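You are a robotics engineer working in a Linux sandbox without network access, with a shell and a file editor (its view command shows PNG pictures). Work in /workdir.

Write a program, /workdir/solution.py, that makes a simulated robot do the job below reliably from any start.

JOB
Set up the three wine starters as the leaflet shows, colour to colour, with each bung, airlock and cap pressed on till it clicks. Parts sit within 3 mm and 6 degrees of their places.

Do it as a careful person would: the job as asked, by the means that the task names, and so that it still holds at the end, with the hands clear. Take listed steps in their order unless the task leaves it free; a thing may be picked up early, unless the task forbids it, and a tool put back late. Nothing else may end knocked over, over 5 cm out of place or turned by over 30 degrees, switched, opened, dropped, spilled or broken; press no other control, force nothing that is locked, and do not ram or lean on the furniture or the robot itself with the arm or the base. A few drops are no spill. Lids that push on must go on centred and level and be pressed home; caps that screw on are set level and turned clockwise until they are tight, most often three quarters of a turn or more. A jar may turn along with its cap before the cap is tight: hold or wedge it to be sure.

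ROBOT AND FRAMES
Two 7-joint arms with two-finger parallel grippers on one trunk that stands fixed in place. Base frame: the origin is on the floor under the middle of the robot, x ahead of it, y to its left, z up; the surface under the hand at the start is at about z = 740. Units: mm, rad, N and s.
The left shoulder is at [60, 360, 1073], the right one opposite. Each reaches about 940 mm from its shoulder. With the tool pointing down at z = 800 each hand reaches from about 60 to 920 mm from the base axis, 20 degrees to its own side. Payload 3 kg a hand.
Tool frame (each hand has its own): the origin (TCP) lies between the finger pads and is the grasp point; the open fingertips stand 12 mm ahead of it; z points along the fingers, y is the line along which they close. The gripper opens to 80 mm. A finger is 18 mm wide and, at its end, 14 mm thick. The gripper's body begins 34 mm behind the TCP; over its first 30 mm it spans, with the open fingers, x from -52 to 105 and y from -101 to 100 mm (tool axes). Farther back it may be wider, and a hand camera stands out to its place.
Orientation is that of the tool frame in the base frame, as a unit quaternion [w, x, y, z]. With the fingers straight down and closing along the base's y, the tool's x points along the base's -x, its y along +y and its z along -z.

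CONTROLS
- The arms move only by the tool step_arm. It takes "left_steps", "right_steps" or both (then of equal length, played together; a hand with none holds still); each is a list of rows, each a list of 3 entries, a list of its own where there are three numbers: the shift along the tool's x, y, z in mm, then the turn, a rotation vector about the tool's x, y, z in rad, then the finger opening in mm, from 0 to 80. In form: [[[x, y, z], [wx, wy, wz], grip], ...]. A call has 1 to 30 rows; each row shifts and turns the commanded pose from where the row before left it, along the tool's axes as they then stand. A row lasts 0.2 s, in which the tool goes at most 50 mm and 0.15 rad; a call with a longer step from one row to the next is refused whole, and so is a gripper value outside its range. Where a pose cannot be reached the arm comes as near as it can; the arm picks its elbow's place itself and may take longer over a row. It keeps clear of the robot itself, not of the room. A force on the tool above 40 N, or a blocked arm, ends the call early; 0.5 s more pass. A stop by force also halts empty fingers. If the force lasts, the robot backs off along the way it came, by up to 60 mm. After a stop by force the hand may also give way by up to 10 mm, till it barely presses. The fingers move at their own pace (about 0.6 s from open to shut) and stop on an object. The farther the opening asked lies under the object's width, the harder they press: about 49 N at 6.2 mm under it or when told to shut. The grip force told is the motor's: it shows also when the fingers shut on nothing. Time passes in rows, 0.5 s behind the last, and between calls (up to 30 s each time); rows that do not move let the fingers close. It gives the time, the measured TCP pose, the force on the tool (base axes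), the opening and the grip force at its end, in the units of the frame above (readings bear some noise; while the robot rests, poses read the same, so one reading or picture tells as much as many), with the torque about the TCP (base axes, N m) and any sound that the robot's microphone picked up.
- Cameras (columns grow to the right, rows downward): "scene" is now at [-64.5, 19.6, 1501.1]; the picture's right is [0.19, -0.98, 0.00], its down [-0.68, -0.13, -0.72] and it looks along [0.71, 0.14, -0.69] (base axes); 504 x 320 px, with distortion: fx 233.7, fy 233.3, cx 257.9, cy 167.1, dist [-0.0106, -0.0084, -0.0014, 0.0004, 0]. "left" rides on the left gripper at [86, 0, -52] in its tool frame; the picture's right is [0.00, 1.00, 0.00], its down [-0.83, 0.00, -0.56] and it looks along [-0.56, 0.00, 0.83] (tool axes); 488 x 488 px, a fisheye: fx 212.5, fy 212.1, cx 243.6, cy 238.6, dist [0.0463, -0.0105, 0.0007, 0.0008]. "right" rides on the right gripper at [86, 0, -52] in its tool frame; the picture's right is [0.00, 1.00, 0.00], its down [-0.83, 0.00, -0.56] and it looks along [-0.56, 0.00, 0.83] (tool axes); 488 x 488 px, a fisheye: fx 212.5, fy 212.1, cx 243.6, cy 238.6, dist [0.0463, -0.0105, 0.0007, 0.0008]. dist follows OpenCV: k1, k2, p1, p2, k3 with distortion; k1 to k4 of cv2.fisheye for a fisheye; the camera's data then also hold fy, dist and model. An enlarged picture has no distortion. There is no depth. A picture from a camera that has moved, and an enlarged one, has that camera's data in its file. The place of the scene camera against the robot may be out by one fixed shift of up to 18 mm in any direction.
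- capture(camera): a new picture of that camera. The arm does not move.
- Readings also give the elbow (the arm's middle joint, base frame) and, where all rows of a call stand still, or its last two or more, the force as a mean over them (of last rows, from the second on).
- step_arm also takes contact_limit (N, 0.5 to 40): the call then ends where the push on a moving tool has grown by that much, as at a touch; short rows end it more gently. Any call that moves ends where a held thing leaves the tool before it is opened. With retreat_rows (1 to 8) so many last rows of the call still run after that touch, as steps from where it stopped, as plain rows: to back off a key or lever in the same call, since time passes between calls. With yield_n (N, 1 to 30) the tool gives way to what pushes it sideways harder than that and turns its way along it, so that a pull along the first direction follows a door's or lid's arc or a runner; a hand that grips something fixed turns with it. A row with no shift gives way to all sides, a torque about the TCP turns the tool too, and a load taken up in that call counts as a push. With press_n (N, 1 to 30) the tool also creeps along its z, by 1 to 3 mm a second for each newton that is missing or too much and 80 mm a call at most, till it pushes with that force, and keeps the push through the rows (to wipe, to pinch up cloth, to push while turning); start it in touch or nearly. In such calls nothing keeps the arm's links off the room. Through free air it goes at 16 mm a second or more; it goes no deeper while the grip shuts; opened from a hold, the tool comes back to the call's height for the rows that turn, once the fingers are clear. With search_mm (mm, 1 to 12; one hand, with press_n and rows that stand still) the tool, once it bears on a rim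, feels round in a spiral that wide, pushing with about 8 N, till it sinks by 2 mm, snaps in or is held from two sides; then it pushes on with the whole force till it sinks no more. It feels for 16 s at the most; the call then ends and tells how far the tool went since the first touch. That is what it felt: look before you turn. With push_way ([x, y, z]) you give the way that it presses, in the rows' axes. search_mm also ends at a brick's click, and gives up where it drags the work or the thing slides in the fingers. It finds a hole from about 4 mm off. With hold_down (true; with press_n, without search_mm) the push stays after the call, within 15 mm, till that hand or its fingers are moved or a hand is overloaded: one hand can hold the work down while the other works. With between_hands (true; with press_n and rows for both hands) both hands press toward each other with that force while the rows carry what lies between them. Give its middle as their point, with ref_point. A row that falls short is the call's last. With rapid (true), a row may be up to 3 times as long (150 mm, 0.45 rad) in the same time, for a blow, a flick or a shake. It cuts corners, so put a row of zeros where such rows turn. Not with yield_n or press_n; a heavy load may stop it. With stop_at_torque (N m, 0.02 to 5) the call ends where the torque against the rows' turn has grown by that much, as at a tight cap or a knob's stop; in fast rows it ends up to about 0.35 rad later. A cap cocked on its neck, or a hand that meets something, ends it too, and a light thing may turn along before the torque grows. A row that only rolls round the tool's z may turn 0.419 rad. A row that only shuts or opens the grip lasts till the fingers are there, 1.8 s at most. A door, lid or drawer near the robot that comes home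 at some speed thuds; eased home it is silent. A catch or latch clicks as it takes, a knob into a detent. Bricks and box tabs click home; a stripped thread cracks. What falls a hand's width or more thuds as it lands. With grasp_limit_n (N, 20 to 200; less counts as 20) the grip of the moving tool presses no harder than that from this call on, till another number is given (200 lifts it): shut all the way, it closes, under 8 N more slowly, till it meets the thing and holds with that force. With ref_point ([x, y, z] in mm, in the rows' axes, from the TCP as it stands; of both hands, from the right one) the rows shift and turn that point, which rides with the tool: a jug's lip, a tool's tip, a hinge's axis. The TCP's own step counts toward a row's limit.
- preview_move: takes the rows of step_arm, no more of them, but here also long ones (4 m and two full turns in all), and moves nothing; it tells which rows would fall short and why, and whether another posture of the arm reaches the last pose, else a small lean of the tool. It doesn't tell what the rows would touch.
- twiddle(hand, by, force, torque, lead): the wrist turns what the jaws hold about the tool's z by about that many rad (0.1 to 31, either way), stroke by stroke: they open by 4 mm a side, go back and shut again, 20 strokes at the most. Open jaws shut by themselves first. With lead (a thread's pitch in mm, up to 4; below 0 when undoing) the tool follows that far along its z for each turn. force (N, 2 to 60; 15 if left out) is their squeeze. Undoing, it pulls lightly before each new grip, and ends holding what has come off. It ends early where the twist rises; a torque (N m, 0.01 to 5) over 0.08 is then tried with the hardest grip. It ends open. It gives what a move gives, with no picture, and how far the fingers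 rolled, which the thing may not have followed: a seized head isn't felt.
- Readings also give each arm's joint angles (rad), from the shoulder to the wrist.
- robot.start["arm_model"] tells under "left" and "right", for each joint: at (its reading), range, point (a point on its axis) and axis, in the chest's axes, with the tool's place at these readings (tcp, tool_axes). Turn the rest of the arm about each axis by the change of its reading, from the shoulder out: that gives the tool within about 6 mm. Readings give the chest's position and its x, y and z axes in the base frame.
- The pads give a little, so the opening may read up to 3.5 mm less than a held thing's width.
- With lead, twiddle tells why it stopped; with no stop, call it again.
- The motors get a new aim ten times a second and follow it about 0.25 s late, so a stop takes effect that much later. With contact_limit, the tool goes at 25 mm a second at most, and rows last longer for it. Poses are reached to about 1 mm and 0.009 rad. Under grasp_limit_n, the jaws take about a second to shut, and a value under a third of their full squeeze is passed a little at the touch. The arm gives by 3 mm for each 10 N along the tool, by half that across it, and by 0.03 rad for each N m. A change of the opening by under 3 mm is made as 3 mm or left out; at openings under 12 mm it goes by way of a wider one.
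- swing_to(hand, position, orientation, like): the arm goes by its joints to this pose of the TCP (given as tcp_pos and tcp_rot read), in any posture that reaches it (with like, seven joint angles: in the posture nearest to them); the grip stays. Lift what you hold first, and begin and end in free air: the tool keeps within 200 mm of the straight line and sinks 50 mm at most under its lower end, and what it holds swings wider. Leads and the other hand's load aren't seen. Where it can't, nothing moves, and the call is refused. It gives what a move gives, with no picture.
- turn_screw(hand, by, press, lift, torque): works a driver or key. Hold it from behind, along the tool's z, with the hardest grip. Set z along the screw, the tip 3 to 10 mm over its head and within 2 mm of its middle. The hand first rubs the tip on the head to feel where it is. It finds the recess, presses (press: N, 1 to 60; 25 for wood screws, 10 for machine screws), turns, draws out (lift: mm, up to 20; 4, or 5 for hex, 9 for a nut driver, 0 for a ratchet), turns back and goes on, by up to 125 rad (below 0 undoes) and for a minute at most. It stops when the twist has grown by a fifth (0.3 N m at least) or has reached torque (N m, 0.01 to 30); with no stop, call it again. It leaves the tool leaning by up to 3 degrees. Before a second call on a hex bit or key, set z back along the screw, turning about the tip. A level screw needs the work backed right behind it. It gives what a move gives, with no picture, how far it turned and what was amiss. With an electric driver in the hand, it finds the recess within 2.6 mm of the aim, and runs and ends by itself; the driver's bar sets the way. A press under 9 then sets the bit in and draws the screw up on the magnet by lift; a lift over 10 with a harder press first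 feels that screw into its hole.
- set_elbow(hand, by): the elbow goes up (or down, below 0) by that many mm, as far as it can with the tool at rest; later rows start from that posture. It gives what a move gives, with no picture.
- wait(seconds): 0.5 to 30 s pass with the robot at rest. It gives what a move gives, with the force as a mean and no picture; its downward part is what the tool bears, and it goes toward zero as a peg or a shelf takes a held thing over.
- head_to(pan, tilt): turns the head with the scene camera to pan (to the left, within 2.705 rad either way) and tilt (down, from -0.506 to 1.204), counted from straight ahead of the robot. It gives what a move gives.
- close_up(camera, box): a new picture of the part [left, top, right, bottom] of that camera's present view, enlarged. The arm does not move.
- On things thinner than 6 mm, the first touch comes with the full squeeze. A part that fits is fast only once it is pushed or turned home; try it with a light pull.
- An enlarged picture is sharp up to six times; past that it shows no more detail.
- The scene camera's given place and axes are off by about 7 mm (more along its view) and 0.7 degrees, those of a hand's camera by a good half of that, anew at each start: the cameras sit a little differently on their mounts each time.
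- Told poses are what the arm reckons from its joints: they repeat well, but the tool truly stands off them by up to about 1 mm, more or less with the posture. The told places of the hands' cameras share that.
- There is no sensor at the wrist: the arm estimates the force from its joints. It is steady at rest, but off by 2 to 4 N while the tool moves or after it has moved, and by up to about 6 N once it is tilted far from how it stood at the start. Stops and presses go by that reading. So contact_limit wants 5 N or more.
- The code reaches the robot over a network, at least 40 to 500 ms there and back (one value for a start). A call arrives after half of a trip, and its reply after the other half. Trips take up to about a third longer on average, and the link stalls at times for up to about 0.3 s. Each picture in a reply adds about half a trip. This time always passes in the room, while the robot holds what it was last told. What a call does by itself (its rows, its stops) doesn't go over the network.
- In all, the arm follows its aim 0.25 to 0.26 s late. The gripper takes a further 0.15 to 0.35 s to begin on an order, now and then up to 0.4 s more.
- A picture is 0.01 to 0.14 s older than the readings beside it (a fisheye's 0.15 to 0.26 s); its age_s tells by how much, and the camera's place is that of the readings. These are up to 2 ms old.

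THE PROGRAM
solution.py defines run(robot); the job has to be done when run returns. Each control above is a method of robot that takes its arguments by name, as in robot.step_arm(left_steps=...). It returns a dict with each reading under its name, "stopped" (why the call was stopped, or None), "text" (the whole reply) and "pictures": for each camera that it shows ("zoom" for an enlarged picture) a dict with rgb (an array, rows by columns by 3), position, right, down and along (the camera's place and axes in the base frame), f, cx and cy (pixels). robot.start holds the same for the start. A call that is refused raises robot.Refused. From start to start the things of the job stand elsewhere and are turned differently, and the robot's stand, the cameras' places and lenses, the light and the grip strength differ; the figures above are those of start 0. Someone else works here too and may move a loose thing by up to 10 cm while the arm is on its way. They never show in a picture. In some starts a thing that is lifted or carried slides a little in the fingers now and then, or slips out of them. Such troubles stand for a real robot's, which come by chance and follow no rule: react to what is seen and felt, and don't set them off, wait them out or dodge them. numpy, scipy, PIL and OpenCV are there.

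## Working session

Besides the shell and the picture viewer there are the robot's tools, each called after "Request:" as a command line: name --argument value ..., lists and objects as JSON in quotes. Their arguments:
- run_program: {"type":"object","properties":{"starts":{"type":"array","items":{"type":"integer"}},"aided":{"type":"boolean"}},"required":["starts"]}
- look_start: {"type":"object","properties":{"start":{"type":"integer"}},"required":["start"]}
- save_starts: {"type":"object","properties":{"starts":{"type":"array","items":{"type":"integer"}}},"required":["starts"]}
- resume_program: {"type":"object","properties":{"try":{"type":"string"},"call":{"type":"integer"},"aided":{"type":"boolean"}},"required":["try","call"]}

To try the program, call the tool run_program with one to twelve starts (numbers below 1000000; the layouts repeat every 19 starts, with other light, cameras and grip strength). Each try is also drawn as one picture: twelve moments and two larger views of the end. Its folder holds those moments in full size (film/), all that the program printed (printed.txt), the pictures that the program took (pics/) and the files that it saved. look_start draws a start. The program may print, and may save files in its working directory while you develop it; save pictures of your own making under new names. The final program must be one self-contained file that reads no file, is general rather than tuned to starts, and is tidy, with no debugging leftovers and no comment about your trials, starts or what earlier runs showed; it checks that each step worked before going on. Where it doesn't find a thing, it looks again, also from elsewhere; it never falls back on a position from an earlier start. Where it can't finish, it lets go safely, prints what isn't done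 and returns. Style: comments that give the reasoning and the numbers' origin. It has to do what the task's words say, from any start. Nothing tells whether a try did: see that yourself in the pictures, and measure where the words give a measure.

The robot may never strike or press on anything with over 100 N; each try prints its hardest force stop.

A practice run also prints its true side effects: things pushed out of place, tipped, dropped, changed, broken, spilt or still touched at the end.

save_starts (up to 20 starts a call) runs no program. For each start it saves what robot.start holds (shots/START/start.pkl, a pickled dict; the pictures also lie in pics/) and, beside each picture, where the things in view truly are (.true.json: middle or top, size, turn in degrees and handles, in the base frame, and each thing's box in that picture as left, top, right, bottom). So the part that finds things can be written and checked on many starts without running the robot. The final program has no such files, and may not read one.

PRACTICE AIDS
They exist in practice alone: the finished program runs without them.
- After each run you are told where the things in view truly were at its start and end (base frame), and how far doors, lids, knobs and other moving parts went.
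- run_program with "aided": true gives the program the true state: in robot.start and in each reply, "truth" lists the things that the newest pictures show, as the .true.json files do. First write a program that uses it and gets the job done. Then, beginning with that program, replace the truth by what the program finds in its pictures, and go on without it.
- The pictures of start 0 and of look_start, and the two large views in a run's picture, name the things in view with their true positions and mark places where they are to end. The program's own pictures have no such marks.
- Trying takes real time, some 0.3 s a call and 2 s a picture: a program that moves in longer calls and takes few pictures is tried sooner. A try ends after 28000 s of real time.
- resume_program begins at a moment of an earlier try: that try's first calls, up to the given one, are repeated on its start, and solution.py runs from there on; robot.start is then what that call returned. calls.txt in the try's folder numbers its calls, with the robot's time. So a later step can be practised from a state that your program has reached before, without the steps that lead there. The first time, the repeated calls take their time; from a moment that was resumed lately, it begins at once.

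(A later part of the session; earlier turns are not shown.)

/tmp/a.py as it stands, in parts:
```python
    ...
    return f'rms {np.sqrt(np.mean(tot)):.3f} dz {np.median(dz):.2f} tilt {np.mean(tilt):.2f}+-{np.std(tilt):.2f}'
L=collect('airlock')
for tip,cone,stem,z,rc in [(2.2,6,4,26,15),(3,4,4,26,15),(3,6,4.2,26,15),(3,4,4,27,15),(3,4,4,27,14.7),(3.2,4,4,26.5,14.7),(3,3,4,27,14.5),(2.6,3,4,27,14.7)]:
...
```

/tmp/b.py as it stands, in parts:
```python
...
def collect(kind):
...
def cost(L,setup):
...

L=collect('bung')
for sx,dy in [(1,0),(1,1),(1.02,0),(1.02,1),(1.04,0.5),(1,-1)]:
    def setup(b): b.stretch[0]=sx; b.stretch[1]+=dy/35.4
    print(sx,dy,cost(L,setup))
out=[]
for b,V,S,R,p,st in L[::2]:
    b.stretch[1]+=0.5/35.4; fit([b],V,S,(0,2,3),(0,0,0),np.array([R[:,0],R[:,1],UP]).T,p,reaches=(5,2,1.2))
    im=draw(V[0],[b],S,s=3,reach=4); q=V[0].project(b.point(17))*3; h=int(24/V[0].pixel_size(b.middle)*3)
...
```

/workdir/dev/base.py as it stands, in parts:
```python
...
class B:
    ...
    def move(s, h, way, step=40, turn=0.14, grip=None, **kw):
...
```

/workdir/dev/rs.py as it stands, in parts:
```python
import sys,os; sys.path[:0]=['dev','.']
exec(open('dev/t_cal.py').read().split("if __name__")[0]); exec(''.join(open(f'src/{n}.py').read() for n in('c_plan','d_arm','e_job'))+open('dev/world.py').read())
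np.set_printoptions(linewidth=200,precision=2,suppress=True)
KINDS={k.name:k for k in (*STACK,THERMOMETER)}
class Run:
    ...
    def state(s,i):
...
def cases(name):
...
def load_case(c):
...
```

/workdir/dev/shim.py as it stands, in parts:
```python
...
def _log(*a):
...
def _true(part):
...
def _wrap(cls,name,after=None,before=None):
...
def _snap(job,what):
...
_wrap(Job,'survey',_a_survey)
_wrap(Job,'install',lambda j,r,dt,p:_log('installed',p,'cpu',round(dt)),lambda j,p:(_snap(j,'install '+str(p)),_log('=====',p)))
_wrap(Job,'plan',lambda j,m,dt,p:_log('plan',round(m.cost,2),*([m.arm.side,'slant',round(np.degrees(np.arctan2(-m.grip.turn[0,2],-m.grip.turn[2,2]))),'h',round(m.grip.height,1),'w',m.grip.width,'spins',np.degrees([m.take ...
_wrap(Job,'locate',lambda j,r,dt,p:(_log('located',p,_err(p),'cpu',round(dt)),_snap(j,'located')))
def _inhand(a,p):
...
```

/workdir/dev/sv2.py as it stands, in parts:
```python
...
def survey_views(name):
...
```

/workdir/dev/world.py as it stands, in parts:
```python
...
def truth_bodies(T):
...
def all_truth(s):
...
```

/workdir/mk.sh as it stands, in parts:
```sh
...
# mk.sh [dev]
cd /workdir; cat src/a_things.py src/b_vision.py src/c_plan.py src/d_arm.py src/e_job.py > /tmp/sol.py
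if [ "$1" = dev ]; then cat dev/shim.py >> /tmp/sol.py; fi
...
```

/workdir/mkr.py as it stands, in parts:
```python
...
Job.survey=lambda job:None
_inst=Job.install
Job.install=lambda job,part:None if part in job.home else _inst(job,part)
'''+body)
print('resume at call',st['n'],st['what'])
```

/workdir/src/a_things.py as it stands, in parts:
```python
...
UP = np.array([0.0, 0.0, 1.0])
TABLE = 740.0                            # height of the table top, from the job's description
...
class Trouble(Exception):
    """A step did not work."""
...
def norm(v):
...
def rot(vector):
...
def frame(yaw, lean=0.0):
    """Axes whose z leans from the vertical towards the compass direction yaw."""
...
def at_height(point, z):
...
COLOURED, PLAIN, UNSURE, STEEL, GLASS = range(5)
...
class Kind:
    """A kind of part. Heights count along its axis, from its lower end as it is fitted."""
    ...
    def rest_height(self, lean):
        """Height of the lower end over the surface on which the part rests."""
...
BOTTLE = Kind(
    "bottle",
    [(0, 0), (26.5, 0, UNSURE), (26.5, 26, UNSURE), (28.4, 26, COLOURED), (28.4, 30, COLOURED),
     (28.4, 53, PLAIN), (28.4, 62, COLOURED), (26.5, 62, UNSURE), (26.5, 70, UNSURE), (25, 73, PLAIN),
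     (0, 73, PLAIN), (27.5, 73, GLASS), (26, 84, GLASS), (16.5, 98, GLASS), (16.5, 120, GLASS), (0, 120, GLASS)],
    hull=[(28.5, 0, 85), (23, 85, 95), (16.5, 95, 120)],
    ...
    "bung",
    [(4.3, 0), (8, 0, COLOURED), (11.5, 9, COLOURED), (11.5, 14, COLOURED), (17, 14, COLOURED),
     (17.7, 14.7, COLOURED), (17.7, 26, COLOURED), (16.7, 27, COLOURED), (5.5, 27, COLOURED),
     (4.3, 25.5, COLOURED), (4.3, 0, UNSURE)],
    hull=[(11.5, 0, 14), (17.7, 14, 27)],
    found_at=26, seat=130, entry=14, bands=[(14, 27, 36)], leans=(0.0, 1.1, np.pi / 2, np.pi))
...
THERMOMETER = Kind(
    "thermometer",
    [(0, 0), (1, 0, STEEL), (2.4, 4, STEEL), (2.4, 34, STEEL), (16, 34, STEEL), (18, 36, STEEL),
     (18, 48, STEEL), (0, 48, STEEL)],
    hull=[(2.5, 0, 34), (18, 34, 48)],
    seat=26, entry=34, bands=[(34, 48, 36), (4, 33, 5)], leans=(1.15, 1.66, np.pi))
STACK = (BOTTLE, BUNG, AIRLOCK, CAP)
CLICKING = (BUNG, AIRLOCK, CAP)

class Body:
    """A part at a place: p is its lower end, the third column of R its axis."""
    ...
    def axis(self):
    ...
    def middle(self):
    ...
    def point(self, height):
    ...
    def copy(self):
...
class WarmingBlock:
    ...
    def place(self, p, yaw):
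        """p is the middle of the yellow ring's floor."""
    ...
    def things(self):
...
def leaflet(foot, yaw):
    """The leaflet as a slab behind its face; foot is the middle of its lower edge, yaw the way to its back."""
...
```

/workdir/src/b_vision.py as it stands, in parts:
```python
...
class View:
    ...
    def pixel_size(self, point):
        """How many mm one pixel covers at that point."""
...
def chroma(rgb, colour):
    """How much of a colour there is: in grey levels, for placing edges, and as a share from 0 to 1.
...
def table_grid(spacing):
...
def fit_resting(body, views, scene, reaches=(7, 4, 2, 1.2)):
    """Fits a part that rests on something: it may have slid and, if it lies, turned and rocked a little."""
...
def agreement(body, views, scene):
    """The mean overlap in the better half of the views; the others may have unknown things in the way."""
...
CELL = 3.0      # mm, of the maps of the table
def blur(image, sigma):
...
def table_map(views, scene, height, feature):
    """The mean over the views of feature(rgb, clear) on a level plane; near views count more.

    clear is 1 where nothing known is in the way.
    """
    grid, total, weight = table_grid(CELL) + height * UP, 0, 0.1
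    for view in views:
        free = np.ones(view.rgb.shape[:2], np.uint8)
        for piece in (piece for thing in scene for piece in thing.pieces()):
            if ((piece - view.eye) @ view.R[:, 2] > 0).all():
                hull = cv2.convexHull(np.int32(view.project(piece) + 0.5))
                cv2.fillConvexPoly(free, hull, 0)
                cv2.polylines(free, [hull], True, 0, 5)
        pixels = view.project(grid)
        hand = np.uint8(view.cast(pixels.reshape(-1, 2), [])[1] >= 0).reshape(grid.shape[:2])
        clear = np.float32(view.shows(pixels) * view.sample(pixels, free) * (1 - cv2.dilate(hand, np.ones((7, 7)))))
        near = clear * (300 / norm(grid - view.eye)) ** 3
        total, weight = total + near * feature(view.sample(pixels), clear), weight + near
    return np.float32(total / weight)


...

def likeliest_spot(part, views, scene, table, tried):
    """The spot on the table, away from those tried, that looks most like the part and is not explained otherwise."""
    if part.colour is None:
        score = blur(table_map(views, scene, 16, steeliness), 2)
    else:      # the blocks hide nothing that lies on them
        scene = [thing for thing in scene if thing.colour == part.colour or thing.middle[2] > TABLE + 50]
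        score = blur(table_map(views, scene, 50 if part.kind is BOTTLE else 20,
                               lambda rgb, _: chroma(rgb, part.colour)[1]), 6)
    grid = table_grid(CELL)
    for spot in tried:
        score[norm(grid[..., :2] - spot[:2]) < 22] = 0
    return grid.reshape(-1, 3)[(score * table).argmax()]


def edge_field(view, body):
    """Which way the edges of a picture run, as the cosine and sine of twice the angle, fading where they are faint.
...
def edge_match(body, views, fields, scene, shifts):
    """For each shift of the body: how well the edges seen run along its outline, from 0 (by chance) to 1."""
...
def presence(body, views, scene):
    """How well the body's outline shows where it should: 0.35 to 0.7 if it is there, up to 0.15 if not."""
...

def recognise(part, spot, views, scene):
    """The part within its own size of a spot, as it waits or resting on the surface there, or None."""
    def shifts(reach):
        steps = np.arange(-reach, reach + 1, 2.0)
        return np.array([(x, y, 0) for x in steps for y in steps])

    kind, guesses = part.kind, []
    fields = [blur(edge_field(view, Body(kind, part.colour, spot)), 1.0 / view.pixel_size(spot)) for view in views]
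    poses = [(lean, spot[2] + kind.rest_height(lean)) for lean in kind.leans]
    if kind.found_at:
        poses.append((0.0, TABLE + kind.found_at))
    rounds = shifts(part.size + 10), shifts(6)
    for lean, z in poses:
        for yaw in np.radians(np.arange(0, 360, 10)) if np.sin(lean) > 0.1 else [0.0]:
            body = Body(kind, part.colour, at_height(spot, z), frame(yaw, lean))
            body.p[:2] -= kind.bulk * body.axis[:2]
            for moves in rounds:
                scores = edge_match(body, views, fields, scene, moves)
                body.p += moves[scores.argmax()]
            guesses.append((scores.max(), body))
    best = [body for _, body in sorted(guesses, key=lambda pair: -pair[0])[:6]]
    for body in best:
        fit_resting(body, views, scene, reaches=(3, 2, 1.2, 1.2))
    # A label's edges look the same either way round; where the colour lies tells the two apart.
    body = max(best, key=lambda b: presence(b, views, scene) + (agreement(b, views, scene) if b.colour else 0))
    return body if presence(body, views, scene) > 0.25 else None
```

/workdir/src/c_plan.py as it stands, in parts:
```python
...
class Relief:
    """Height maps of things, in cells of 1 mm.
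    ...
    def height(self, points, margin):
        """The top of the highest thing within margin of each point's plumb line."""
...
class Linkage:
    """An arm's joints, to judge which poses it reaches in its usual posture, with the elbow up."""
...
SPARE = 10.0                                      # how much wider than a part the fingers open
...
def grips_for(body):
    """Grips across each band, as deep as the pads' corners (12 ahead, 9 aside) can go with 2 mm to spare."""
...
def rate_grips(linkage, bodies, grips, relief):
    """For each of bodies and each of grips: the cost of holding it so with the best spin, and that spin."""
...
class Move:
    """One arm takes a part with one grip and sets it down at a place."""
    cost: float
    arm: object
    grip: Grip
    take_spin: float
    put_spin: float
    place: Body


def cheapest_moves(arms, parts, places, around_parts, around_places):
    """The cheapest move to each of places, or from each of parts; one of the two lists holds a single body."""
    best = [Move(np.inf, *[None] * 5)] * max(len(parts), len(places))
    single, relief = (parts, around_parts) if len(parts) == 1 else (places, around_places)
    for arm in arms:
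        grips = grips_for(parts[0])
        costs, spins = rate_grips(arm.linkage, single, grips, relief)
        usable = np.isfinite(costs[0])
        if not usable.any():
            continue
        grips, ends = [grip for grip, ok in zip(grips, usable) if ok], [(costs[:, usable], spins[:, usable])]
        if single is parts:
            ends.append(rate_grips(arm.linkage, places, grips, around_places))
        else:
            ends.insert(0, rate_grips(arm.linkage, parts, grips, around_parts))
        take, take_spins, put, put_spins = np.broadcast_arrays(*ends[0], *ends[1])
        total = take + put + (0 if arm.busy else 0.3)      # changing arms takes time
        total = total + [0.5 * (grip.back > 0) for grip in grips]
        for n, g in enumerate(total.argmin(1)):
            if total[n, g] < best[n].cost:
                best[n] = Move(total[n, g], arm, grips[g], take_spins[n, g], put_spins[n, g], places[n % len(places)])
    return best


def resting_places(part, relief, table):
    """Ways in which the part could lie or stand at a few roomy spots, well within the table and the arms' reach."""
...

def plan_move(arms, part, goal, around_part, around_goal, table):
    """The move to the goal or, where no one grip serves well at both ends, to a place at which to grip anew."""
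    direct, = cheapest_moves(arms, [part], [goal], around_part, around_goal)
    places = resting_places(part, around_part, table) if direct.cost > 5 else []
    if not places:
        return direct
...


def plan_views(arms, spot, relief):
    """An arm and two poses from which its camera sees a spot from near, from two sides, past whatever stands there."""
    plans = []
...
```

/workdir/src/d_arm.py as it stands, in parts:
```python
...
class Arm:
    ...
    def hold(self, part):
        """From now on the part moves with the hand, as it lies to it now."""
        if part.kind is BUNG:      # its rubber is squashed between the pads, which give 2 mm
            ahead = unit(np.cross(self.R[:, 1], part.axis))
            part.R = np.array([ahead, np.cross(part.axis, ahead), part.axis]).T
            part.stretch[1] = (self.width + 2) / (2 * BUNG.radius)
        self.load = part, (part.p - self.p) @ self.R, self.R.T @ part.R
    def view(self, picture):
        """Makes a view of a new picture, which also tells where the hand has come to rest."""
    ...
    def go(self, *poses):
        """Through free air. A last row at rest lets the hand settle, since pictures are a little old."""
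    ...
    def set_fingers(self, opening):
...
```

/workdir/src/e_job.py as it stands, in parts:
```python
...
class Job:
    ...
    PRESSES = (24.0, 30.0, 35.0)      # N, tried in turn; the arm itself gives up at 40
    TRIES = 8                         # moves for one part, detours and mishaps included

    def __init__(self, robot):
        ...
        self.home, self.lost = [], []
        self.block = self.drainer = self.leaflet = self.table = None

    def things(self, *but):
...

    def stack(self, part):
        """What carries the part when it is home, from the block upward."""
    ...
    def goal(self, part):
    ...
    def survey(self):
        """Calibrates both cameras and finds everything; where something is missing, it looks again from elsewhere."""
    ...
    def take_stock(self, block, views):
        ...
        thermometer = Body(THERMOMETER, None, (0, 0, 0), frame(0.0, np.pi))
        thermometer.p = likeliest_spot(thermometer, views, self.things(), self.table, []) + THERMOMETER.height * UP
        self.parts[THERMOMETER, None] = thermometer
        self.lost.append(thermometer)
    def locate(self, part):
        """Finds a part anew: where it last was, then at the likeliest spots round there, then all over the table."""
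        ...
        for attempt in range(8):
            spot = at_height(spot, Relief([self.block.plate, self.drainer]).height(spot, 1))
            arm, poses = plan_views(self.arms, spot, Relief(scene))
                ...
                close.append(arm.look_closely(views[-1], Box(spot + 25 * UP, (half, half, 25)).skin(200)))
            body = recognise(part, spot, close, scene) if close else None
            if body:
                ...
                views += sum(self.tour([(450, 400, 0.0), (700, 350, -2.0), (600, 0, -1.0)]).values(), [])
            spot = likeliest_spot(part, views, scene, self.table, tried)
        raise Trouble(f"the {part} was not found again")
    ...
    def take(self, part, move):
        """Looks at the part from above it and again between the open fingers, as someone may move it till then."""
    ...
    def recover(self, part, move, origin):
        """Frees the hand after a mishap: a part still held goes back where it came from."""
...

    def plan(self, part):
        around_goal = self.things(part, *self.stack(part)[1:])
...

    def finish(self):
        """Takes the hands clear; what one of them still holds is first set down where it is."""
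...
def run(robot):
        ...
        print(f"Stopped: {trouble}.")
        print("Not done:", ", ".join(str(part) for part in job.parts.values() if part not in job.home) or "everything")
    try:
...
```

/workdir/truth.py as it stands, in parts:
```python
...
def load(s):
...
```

View /tmp/m.png

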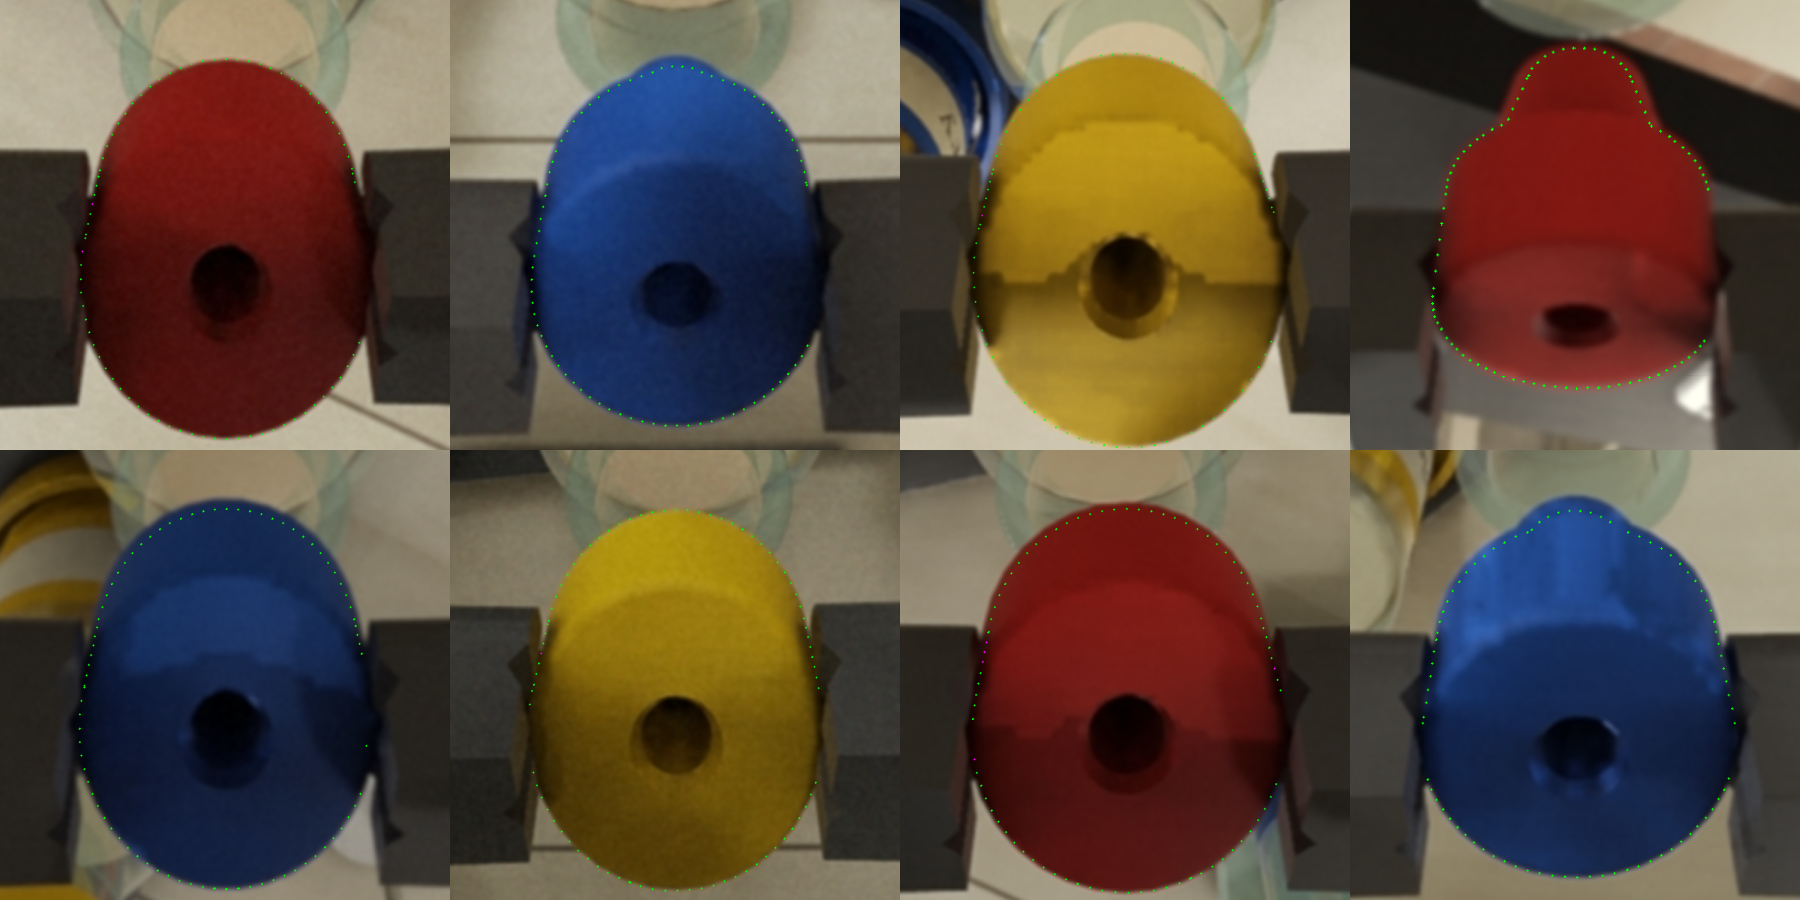

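```bash
cd /workdir; python3 - <<'E'
s=open('/tmp/a.py').read(); s=s[:s.index("L=collect('airlock')")]
s+='''
L=collect('bung')
for tip,cone,r in [(9.5,7,12),(9.5,9,12.3),(10,5,12),(9,4,12),(9,6,12.3)]:
    K=Kind('bung',[(4.3,0),(tip,0,0),(r,cone,0),(r,14,0)]+BUNG.profile[4:],BUNG.hull)
    def setup(b): b.kind=K; b.stretch[1]+=1/35.4
    print(tip,cone,r,cost(L,setup))
'''
open('/tmp/b.py','w').write(s)
E
python3 /tmp/b.py
```

```text
9.5 7 12 rms 0.381 dz 0.03 tilt -0.87+-0.44
9.5 9 12.3 rms 0.381 dz 0.03 tilt -0.87+-0.44
10 5 12 rms 0.404 dz 0.04 tilt -1.41+-0.83
9 4 12 rms 0.394 dz 0.05 tilt -0.83+-0.47
9 6 12.3 rms 0.384 dz -0.02 tilt -0.41+-0.50
```

```bash
cd /workdir; python3 - <<'E'
def sub(f,a,b):
    s=open(f).read(); assert s.count(a)==1,(f,a,s.count(a)); open(f,'w').write(s.replace(a,b))
A,B,C,D,E=[f'src/{n}.py' for n in('a_things','b_vision','c_plan','d_arm','e_job')]
sub(A,"[(4.3, 0), (8, 0, COLOURED), (11.5, 9, COLOURED), (11.5, 14, COLOURED),","[(4.3, 0), (9.3, 0, COLOURED), (12.2, 6.5, COLOURED), (12.2, 14, COLOURED),")
sub(A,"hull=[(11.5, 0, 14),","hull=[(12.2, 0, 14),")
sub(D,"which give 2 mm","which give 1 mm"); sub(D,"(self.width + 2) / (2","(self.width + 1) / (2")
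s=open(B).read(); i=s.index('def recognise')
s=s[:i]+'''def recognise(part, spot, views, scene, ground):
    """The part within its own size of a spot, as it waits or resting on the table or a block, or None."""
    def shifts(reach):
        steps = np.arange(-reach, reach + 1, 2.0)
        return np.array([(x, y, 0) for x in steps for y in steps])

    kind, guesses, rounds = part.kind, [], (shifts(part.size + 10), shifts(6))
    fields = [blur(edge_field(view, Body(kind, part.colour, spot)), 1.0 / view.pixel_size(spot)) for view in views]
    for level in np.unique(ground.height(spot + rounds[0], 1)):
        poses = [(lean, level + kind.rest_height(lean)) for lean in kind.leans]
        if kind.found_at and level > TABLE + kind.found_at:      # in a hole of the draining block
            poses.append((0.0, TABLE + kind.found_at))
        for lean, z in poses:
            for yaw in np.radians(np.arange(0, 360, 10)) if np.sin(lean) > 0.1 else [0.0]:
                body = Body(kind, part.colour, at_height(spot, z), frame(yaw, lean))
                body.p[:2] -= kind.bulk * body.axis[:2]
                for moves in rounds:
                    borne = ground.height(body.point(kind.bulk) + moves, 1) == level
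                    scores = edge_match(body, views, fields, scene, moves) * borne
                    body.p += moves[scores.argmax()]
                guesses.append((scores.max(), body))
    best = [body for _, body in sorted(guesses, key=lambda pair: -pair[0])[:8]]
    for body in best:
        fit_resting(body, views, scene, reaches=(3, 2, 1.2, 1.2))
    # A label's edges look the same either way round; where the colour lies tells the two apart.
    body = max(best, key=lambda b: presence(b, views, scene) + (agreement(b, views, scene) if b.colour else 0))
    return body if presence(body, views, scene) > 0.25 else None
'''
open(B,'w').write(s)
sub(B,'''def likeliest_spot(part, views, scene, table, tried):''','''def likeliest_spot(part, views, scene, ground, table, tried):''')
sub(B,'''    if part.colour is None:
        score = blur(table_map(views, scene, 16, steeliness), 2)
''','''    grid = table_grid(CELL)
    if part.colour is None:
        score = blur(table_map(views, scene, 16, steeliness), 2)
''')
sub(B,'''        score = blur(table_map(views, scene, 50 if part.kind is BOTTLE else 20,
                               lambda rgb, _: chroma(rgb, part.colour)[1]), 6)
    grid = table_grid(CELL)
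''','''        heights = ground.height(grid, 1)[..., None] - TABLE + (40 if part.kind is BOTTLE else 15)
        score = blur(table_map(views, scene, heights, lambda rgb, _: chroma(rgb, part.colour)[1]), 6)
''')
sub(B,"of feature(rgb, clear) on a level plane;","of feature(rgb, clear) at a height over the table;")
sub(E,'''        self.block = self.drainer = self.leaflet = self.table = None
''','''        self.block = self.drainer = self.leaflet = self.table = None
''')
sub(E,'''    def stack(self, part):''','''    def ground(self):
        return Relief([self.block.plate, self.drainer])

    def stack(self, part):''')
sub(E,'''        thermometer.p = likeliest_spot(thermometer, views, self.things(), self.table, []) + THERMOMETER.height * UP
''','''        spot = likeliest_spot(thermometer, views, self.things(), self.ground(), self.table, [])
        thermometer.p = spot + THERMOMETER.height * UP
''')
sub(E,"Relief([self.block.plate, self.drainer]).height(spot, 1))","self.ground().height(spot, 1))")
sub(E,"recognise(part, spot, close, scene) if","recognise(part, spot, close, scene, self.ground()) if")
sub(E,"likeliest_spot(part, views, scene, self.table, tried)","likeliest_spot(part, views, scene, self.ground(), self.table, tried)")
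E
cat > dev/drop.py <<'E'

# ---- dev: drops on purpose, and goes on past failures
_CHANCE=0.3
_dropped=set(); _put0=Job.put; _install0=Job.install; _rng=None
def _put_drop(job,part,move,at_home):
    global _rng
    if _rng is None: _rng=np.random.default_rng(int(job.block.p[0]*1000))
    if part not in _dropped:
        _dropped.add(part)
        if _rng.random()<_CHANCE:
            a=move.arm; a.go((a.p+100*UP,a.R)); a.go((a.p+10*UP,a.R@rot([0,_rng.uniform(-.12,.12),0])))
            a.set_fingers(move.grip.width+SPARE); a.set_fingers(0); _log('DROPPED',part,_true(part))
            raise Trouble('dropped')
    return _put0(job,part,move,at_home)
Job.put=_put_drop
def _install_on(job,part):
    if any(isinstance(u,Body) and u.kind in STACK and u not in job.home for u in job.stack(part)): return
    try: _install0(job,part)
    except Trouble as t:
        print('FAILED',t); _snap(job,'failed')
Job.install=_install_on
print=lambda *a: _log('PRINT',*a) if 'Trying' in str(a[0]) else __import__('builtins').print(*a)
E
cat mk.sh; cat > /tmp/a.py <<'E'
exec(open('dev/sv2.py').read())
for r in ('019_start16','018_start5'):
  k=0; j=Run(r).state(0)
  for c in cases(r):
    if c['what']=='is' and c['by'][0]=='locate' and k<2:
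        k+=1
        B,V,S=load_case(c); t=time.time(); b=recognise(B[0],at_height(B[0].point(B[0].kind.bulk),740),V,S,j.ground())
        print(r,c['n'],B[0],b and (b.middle.round(),round(b.lean,2),round(np.degrees(b.yaw))),c['truth']['centre'],round(time.time()-t,1))
j,V=survey_views('019_start3')
for p in j.parts.values(): print(p,(likeliest_spot(p,V,j.things(p),j.ground(),j.table,[])-p.p)[:2].round(),end='; ')
E
python3 /tmp/a.py
```

```text
#!/bin/sh
# mk.sh [dev]
cd /workdir; cat src/a_things.py src/b_vision.py src/c_plan.py src/d_arm.py src/e_job.py > /tmp/sol.py
if [ "$1" = dev ]; then cat dev/shim.py >> /tmp/sol.py; fi
python3 -m pyflakes /tmp/sol.py 2>/dev/null; python3 -c "import ast;ast.parse(open('/tmp/sol.py').read())" && cp /tmp/sol.py solution.py
019_start16 72 yellow bottle (array([792., 352., 768.]), 1.58, 76) [792.0, 351.0, 767.0] 2.7
019_start16 80 yellow bottle (array([789., 353., 768.]), 1.58, 76) [792.0, 351.0, 767.0] 2.4
018_start5 277 thermometer (array([ 537., -250.,  764.]), 3.14, 0) [537.0, -252.0, 764.0] 2.7
018_start5 314 thermometer (array([657., -30., 760.]), 1.66, 89) [657.0, -28.0, 758.0] 2.0
red bung [3. 1.]; yellow bung [1. 4.]; blue bung [2. 3.]; red cap [-1. -5.]; yellow cap [-3. -4.]; blue cap [-6. -3.]; red bottle [-5.  0.]; yellow bottle [-3.  4.]; blue bottle [ 0. -4.]; red airlock [ 4. 14.]; yellow airlock [ 5. 15.]; blue airlock [ 3. 16.]; thermometer [0. 0.]; 
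```

```bash
cd /workdir; cat > dev/pl.py <<'E'
exec(open('dev/sv2.py').read())
class FA:
    def __init__(s,st,side): s.linkage=Linkage(st,side); s.side=side; s.busy=False
def job_for(s):
    st=pickle.load(open(f'shots/{s}/start.pkl','rb')); T=all_truth(s); parts,o=truth_bodies(T)
    j=Job.__new__(Job); j.arms=[FA(st,'left'),FA(st,'right')]; j.block=o['block']; j.drainer=o['drainer']; j.home=[]; j.lost=[]
    if 'leaflet' not in o: o['leaflet']=leaflet([max(max(b.p[0]+b.kind.radius for b in parts.values())+20,780),100,0],0.)
    j.leaflet=o['leaflet']; j.parts={(KINDS[k],c):b for (k,c),b in parts.items()}
    g=table_grid(CELL); j.table=(g[...,0]>270)&(abs(g[...,1])<600)&(g[...,0]<930)
    return j,T
def sim(j,part):
    out=[]
    for _ in range(4):
        m=j.plan(part)
        if not np.isfinite(m.cost): out.append('NONE'); break
        out.append(f'{m.arm.side[0]}{m.cost:.1f}'); home=norm(m.place.p-j.goal(part).p)<1
        for a in j.arms: a.busy=a is m.arm
        part.p,part.R=m.place.p.copy(),m.place.R
        if home: break
    g=j.goal(part); part.p,part.R=g.p,g.R
    return '>'.join(out)
if __name__=='__main__':
  for s in map(int,sys.argv[1:]):
    j,T=job_for(s)
    if len(j.parts)<13: print(s,'incomplete',len(j.parts)); continue
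    row=[sim(j,j.parts[k,c]) for k in STACK for c in COLOURS]
    t=T['dial thermometer']; p=j.parts[THERMOMETER,None]
    for side in (np.pi/2,-np.pi/2) if t['tilt']<170 else (0,):
        p.R=frame(np.radians(t['yaw'])+side,np.radians(t['tilt'])); p.p=np.array(t['centre'])-24*p.axis; p.p[2]=740+THERMOMETER.rest_height(p.lean); row.append('T'+sim(j,p))
    print(s,*row,flush=True)
E
(python3 dev/pl.py 0 1 2 3 4 5 6 7 8 9 > /tmp/p1 2>&1 &  python3 dev/pl.py 10 11 12 13 14 15 16 17 18 > /tmp/p2 2>&1; wait); cat /tmp/p1 /tmp/p2
```

```text
0 l0.4 l0.0 l0.0 l1.7 l1.1 l0.1 l0.3 l0.0 l0.0 l0.6 l0.0 l0.2 Tr14.9>r2.8>r1.1
1 l0.3 l0.0 l0.0 r3.4 l1.1 l0.4 r0.6 r0.0 r0.0 r0.0 r0.0 l0.3 Tl6.3>l2.4
2 l0.3 l0.2 l0.8 l0.9 r1.0 r0.3 r0.3 r0.0 r0.0 r0.1 l0.3 l0.2 Tl2.9>l1.0 Tl2.0
3 l0.3 l0.0 l0.2 l0.9 l1.4 l0.1 l0.3 l0.0 l0.0 l0.1 l0.0 l0.0 Tr4.1>r1.3 Tr8.4>l4.8
4 l0.3 l0.0 l0.0 l0.7 r1.2 l0.6 l0.3 l0.0 l0.0 l0.0 l0.1 l0.5 Tr3.2>l1.4 Tr3.1>l1.4
5 l0.3 l0.0 l0.0 l0.9 r1.2 l0.4 l0.3 l0.0 l0.0 l0.0 l0.1 l0.0 Tr7.3>l3.0
6 l0.3 l0.1 l0.0 r1.6 r1.5 r0.3 r0.3 r0.0 r0.0 r0.0 l0.3 l0.2 Tr4.1>r1.3 Tr3.0>r1.3
7 l0.3 l0.0 l0.0 l0.7 r1.6 l0.6 l0.3 l0.0 l0.0 r0.3 r0.0 l0.6 Tl3.7>r2.0 Tr3.5>r1.8
8 l0.3 l0.0 l0.1 l0.8 r1.0 r0.5 l0.6 l0.0 l0.0 l0.5 l0.0 l0.0 Tl4.3>r1.5 Tr4.1>r1.2
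9 l0.3 l0.4 l0.0 r1.6 l1.0 r1.0 r0.3 r0.0 r0.0 l0.4 l0.3 l0.1 Tl3.5>l1.4 Tl3.1>l1.4
10 l0.3 r0.3 r0.0 r3.2 r0.9 r0.6 r0.3 r0.0 r0.0 l0.4 l1.5 l0.4 Tr4.3>l1.6 Tr3.5>l1.6
11 l0.4 l0.0 l0.0 r2.8 r1.7 l0.4 l0.4 l0.1 l0.0 l0.1 l0.0 l0.1 Tr1.5 Tr3.2
12 r0.3 l0.3 l0.0 l0.8 r1.0 r0.3 r0.3 r0.0 r0.0 l0.3 l0.0 l0.0 Tl1.0 Tl4.8
13 l0.3 l0.0 l0.0 r1.6 l1.2 l0.4 r0.6 r0.0 r0.0 l0.3 l0.2 r0.3 Tl4.2>r1.7 Tr3.7>r1.4
14 l0.3 l0.0 l0.0 r1.0 r1.5 r0.3 r0.3 r0.0 r0.0 l0.3 l0.1 l0.1 Tr2.6 Tr3.4>r1.0
15 l0.3 l0.0 l0.0 r4.6 l1.1 l0.1 l0.4 r0.4 r0.0 r0.0 l0.3 r0.3 Tr2.8>r1.0 Tr2.7>r1.0
16 l0.4 l0.0 l0.0 r1.2 l1.1 l0.4 l0.4 r0.3 r0.0 r0.2 r0.0 r0.0 Tr3.2>r1.3 Tr3.9
17 r0.3 l0.3 l0.1 r3.0 l1.4 l0.1 r0.6 r0.0 r0.0 l0.3 l0.1 l0.5 Tl6.2>r1.7 Tr3.2>r1.4
18 l0.3 l0.2 l0.0 l0.7 r1.0 l0.6 l0.3 l0.0 l0.0 r0.3 NONE r0.0 Tr2.4 Tr3.0
```

```bash
cd /workdir; cat > /tmp/a.py <<'E'
__name__='x'; exec(open('dev/pl.py').read())
j,T=job_for(18); print({n:t['centre'] for n,t in T.items() if any(w in n for w in('cap','block','leaflet'))},np.degrees(j.block.yaw),j.leaflet.middle)
for k in STACK[:3]:
    for c in COLOURS: p=j.parts[k,c]; g=j.goal(p); p.p,p.R=g.p,g.R
p=j.parts[CAP,'yellow']; rel=Relief(j.things(p)); G=grips_for(p)
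for a in j.arms:
    c,s=rate_grips(a.linkage,[p],G,rel); print(a.side,' '.join(f'{np.degrees(x):.0f}:{v:.1f}' for x,v in zip(SLANTS,c[0]) if np.isfinite(v)))
    a.linkage.strain=lambda p,R,r:0*p[:,0]
    c,s=rate_grips(a.linkage,[p],G,rel); print(' no strain',' '.join(f'{np.degrees(x):.0f}:{v:.1f}' for x,v in zip(SLANTS,c[0]) if np.isfinite(v)))
E
python3 /tmp/a.py; python3 -c "
import cv2,glob
a=cv2.imread(glob.glob('/workdir/shots/18/pics/*scene.png')[0]); cv2.imwrite('/tmp/m.png',cv2.resize(a[60:260,100:420],None,fx=2.5,fy=2.5))"
```

```text
{'bottle warming block': [567.0, 70.0, 770.0], 'red airlock cap': [334.0, 177.0, 748.0], 'yellow airlock cap': [698.0, 59.0, 748.0], 'blue airlock cap': [411.0, 238.0, 748.0], 'leaflet': [885.0, 101.0, 873.0], 'draining block': [467.0, -230.0, 760.0]} -75.0 [874.19 102.52 863.34]
left 
 no strain -15:3.7 -10:1.1 -5:0.3 0:1.1 5:0.3 10:0.3 15:0.4 20:1.3
right 
 no strain -15:3.7 -10:1.1 -5:0.3 0:1.1 5:0.3 10:0.3 15:0.4 20:1.3
```

View /tmp/m.png

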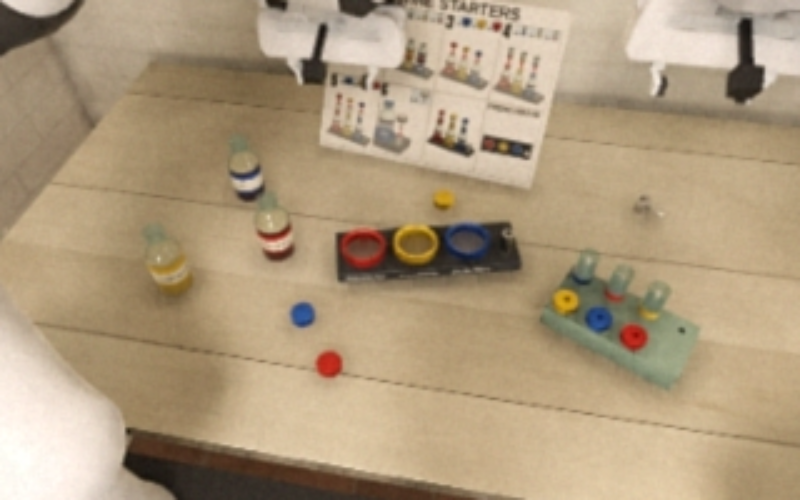

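```bash
cd /workdir; python3 - <<'E'
def sub(f,a,b):
    s=open(f).read(); assert s.count(a)==1,(f,a,s.count(a)); open(f,'w').write(s.replace(a,b))
A,B,C,D,E=[f'src/{n}.py' for n in('a_things','b_vision','c_plan','d_arm','e_job')]
s=open(C).read(); i=s.index('def plan_move'); j=s.index('def plan_views')
s=s[:i]+'''def cheapest_detour(arms, part, goal, now, later, around_goal, table):
    """The best move to a place at which to grip the part anew, with the things round it as they are now and later."""
    places = resting_places(part, later, table)
    if not places:
        return Move()
    detours = cheapest_moves(arms, [part], places, now, now)
    for detour, onward in zip(detours, cheapest_moves(arms, places, [goal], later, around_goal)):
        detour.cost += min(onward.cost, 20) + 1.5      # where no move leads on, a further detour may
    return min(detours)


def taking_cost(arms, part, relief):
    return min(rate_grips(arm.linkage, [part], grips_for(part), relief)[0].min() for arm in arms)


'''+s[j:]
open(C,'w').write(s)
sub(C,'''    cost: float
    arm: object
    grip: Grip
    take_spin: float
    put_spin: float
    place: Body
''','''    cost: float = np.inf
    arm: object = None
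    grip: Grip = None
    take_spin: float = 0.0
    put_spin: float = 0.0
    place: Body = None

    def __lt__(self, other):
        return self.cost < other.cost
''')
sub(C,"best = [Move(np.inf, *[None] * 5)] * max(len(parts), len(places))","best = [Move() for _ in range(max(len(parts), len(places)))]")
s=open(E).read(); i=s.index('    def plan(self, part):'); j=s.index('    def finish(self)')
s=s[:i]+'''    def around_goal(self, part):
        return Relief(self.things(part, *self.stack(part)[1:]))

    def direct_move(self, part):
        return cheapest_moves(self.arms, [part], [self.goal(part)], Relief(self.things(part)), self.around_goal(part))[0]

    def move_home(self, part):
        """The move to its place or, where no one grip serves well at both ends, a detour; None once it is there."""
        if part in self.home:
            return None
        move, now = self.direct_move(part), Relief(self.things(part))
        if move.cost > 5:
            move = min(move, cheapest_detour(self.arms, part, self.goal(part), now, now, self.around_goal(part),
                                             self.table))
        return move

    def move_aside(self, part, coming):
        """A detour for a part that would be hard to reach once the coming ones are home; None if it needs none."""
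        now = Relief(self.things(part))
        later = Relief(self.things(part) + [self.goal(other) for other in coming])
        if taking_cost(self.arms, part, later) <= taking_cost(self.arms, part, now) + 4:
            return None
        return cheapest_detour(self.arms, part, self.goal(part), now, later, self.around_goal(part), self.table)

    def handle(self, part, next_move):
        """Makes the moves that next_move() asks for, till it asks for none."""
        for arm in self.arms:
            arm.linkage.shunned.clear()
        for _ in range(self.TRIES):
            if part in self.lost:
                self.locate(part)
            move, origin = next_move(), None
            if move is None:
                return
            if not move.arm:
                raise Trouble(f"no grip reaches the {part}")
            try:
                self.take(part, move)
                origin = part.copy()
                self.put(part, move, at_home=norm(move.place.p - self.goal(part).p) < 1)
            except Trouble as trouble:
                print(f"Trying again: {trouble}.")
                move.arm.linkage.shunned.append((move.arm.p, move.arm.R))
                self.recover(part, move, origin)
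        raise Trouble(f"the {part} could not be put in place")

    def waiting(self, *kinds):
        return [part for kind in kinds for part in self.parts.values() if part.kind is kind and part not in self.home]

    def do(self):
        """The leaflet's steps in their order. Within a step the order is free, and the easiest part goes first."""
        self.survey()
        for number, kind in enumerate(STEPS):
            for part in self.waiting(*STEPS[number + 1:]):
                with suppress(Trouble):      # it is tried again in its own step
                    self.handle(part, lambda: self.move_aside(part, self.waiting(kind)))
            while self.waiting(kind):
                part = min(self.waiting(kind), key=self.direct_move)
                self.handle(part, lambda: self.move_home(part))

'''+s[j:]
s=s.replace("    TRIES = 8      ","    TRIES = 10     ")
s=s.replace('''", ".join(str(part) for part in job.parts.values() if part not in job.home) or "everything")''','''", ".join(map(str, job.waiting(*STEPS))) or "everything")''')
open(E,'w').write(s)
sub(A,"CLICKING = (","STEPS = (*STACK, THERMOMETER)\nCLICKING = (")
S='dev/shim.py'
s=open(S).read(); i=s.index("_wrap(Job,'install'"); j=s.index("_wrap(Job,'locate'")
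s=s[:i]+'''def _lp(j,m,dt,p,*a):
    if m is not None: _log('plan',p,'aside' if a else '',round(m.cost,2),*([m.arm.side,'slant',round(np.degrees(np.arctan2(-m.grip.turn[0,2],-m.grip.turn[2,2]))),'h',round(m.grip.height,1),'w',m.grip.width,'spins',np.degrees([m.take_spin,m.put_spin]).round(),'to',m.place.p.round(),round(m.place.lean,2)] if m.arm else []),'cpu',round(dt,1)); _snap(j,'plan '+str(p))
_wrap(Job,'move_home',_lp); _wrap(Job,'move_aside',_lp)
'''+s[j:]
open(S,'w').write(s)
s=open('dev/drop.py').read()
s=s.replace("_install0=Job.install;","_handle0=Job.handle; _waiting0=Job.waiting; _failed=[];")
s=s[:s.index('def _install_on')]+'''def _handle_on(job,part,nm):
    try: _handle0(job,part,nm)
    except Trouble as t:
        if 'move_home' not in nm.__code__.co_names: _log('aside failed',t); raise
        print('FAILED',t); _snap(job,'failed'); _failed.append(part)
Job.handle=_handle_on
Job.waiting=lambda job,*k:[p for p in _waiting0(job,*k) if not any(u in _failed for u in [p,*job.stack(p)])]
'''+s[s.index('print=lambda'):]
open('dev/drop.py','w').write(s)
s=open('mkr.py').read()
s=s.replace('''_inst=Job.install
Job.install=lambda job,part:None if part in job.home else _inst(job,part)
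''','')
open('mkr.py','w').write(s)
s=open('dev/pl.py').read()
s=s[:s.index('def sim(')]+'''def sim(j,part,nm):
    out=[]
    for _ in range(5):
        m=nm()
        if m is None: break
        if not m.arm: out.append('NONE'); j.home.append(part); break
        out.append(f'{m.arm.side[0]}{m.cost:.1f}')
        if norm(m.place.p-j.goal(part).p)<1: j.home.append(part)
        for a in j.arms: a.busy=a is m.arm
        part.p,part.R=m.place.p.copy(),m.place.R
    else: out.append('LOOP'); j.home.append(part)
    if out: j.row.append(('ASIDE '+str(part)+':' if 'move_aside' in nm.__code__.co_names else (part.colour or 'T')[0]+':')+'>'.join(out))
def play(j):
    j.row=[]; j.survey=lambda:None; j.handle=lambda p,nm:sim(j,p,nm); j.do(); return ' '.join(j.row)
if __name__=='__main__':
  for s in map(int,sys.argv[1:]):
    j,T=job_for(s); t=T['dial thermometer']; p=j.parts[THERMOMETER,None]
    p.R=frame(np.radians(t['yaw'])+np.pi/2,np.radians(t['tilt'])); p.p=np.array(t['centre'])-24*p.axis; p.p[2]=740+THERMOMETER.rest_height(p.lean)
    t0=time.time(); print(s,play(j),round(time.time()-t0),flush=True)
'''
open('dev/pl.py','w').write(s)
E
(python3 dev/pl.py 0 1 2 10 > /tmp/p1 2>&1 &  python3 dev/pl.py 15 17 18 5 > /tmp/p2 2>&1; wait); cat /tmp/p1 /tmp/p2
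```

```text
0 y:l0.3 b:l0.0 r:l0.1 y:l1.1 r:l1.7 b:l0.1 b:l0.1 r:l0.1 y:l0.0 y:l0.0 b:l0.1 r:l0.6 T:r14.9>r2.8>r1.1 48
1 r:l0.3 y:l0.0 b:l0.0 y:l0.8 r:r3.4 b:r0.4 y:r0.1 r:r0.1 b:r0.0 y:r0.0 r:r0.0 b:l0.3 T:l6.3>l2.4 41
2 r:l0.3 y:l0.2 b:l0.8 r:l0.9 y:r1.0 b:r0.3 y:r0.1 r:r0.1 b:r0.0 r:r0.1 y:l0.3 b:l0.2 T:l2.9>l1.0 34
10 r:l0.3 b:l0.0 y:r0.3 y:r0.9 r:r3.2 b:r0.6 y:r0.1 r:r0.1 b:r0.0 r:l0.4 b:l0.4 y:l1.5 T:r4.3>l1.6 32
15 r:l0.3 y:l0.0 b:l0.0 y:l0.8 r:r4.6 b:l0.4 b:l0.1 r:l0.1 y:r0.4 r:r0.0 b:r0.0 y:l0.3 T:r3.4>r1.0 37
17 r:r0.3 y:l0.3 b:l0.1 y:l1.1 r:r3.0 b:r0.3 y:r0.1 r:r0.1 b:r0.0 r:l0.3 y:l0.1 b:l0.5 T:l6.2>r1.7 33
18 b:l0.3 r:l0.0 y:l0.2 r:l0.7 y:r1.0 b:l0.6 ASIDE yellow cap:l1.8 y:l0.1 r:l0.1 b:l0.0 y:l0.0 b:r0.3 r:r0.0 T:r2.4 35
5 r:l0.3 y:l0.0 b:l0.0 r:l0.9 y:r1.2 b:l0.4 y:l0.1 r:l0.1 b:l0.0 r:l0.0 b:l0.0 y:l0.1 T:r7.3>l3.0 37
```

```bash
cd /workdir; ./mk.sh dev; cat dev/drop.py >> solution.py; python3 -c "import ast;ast.parse(open('solution.py').read())"
```

```text
(no output)
```

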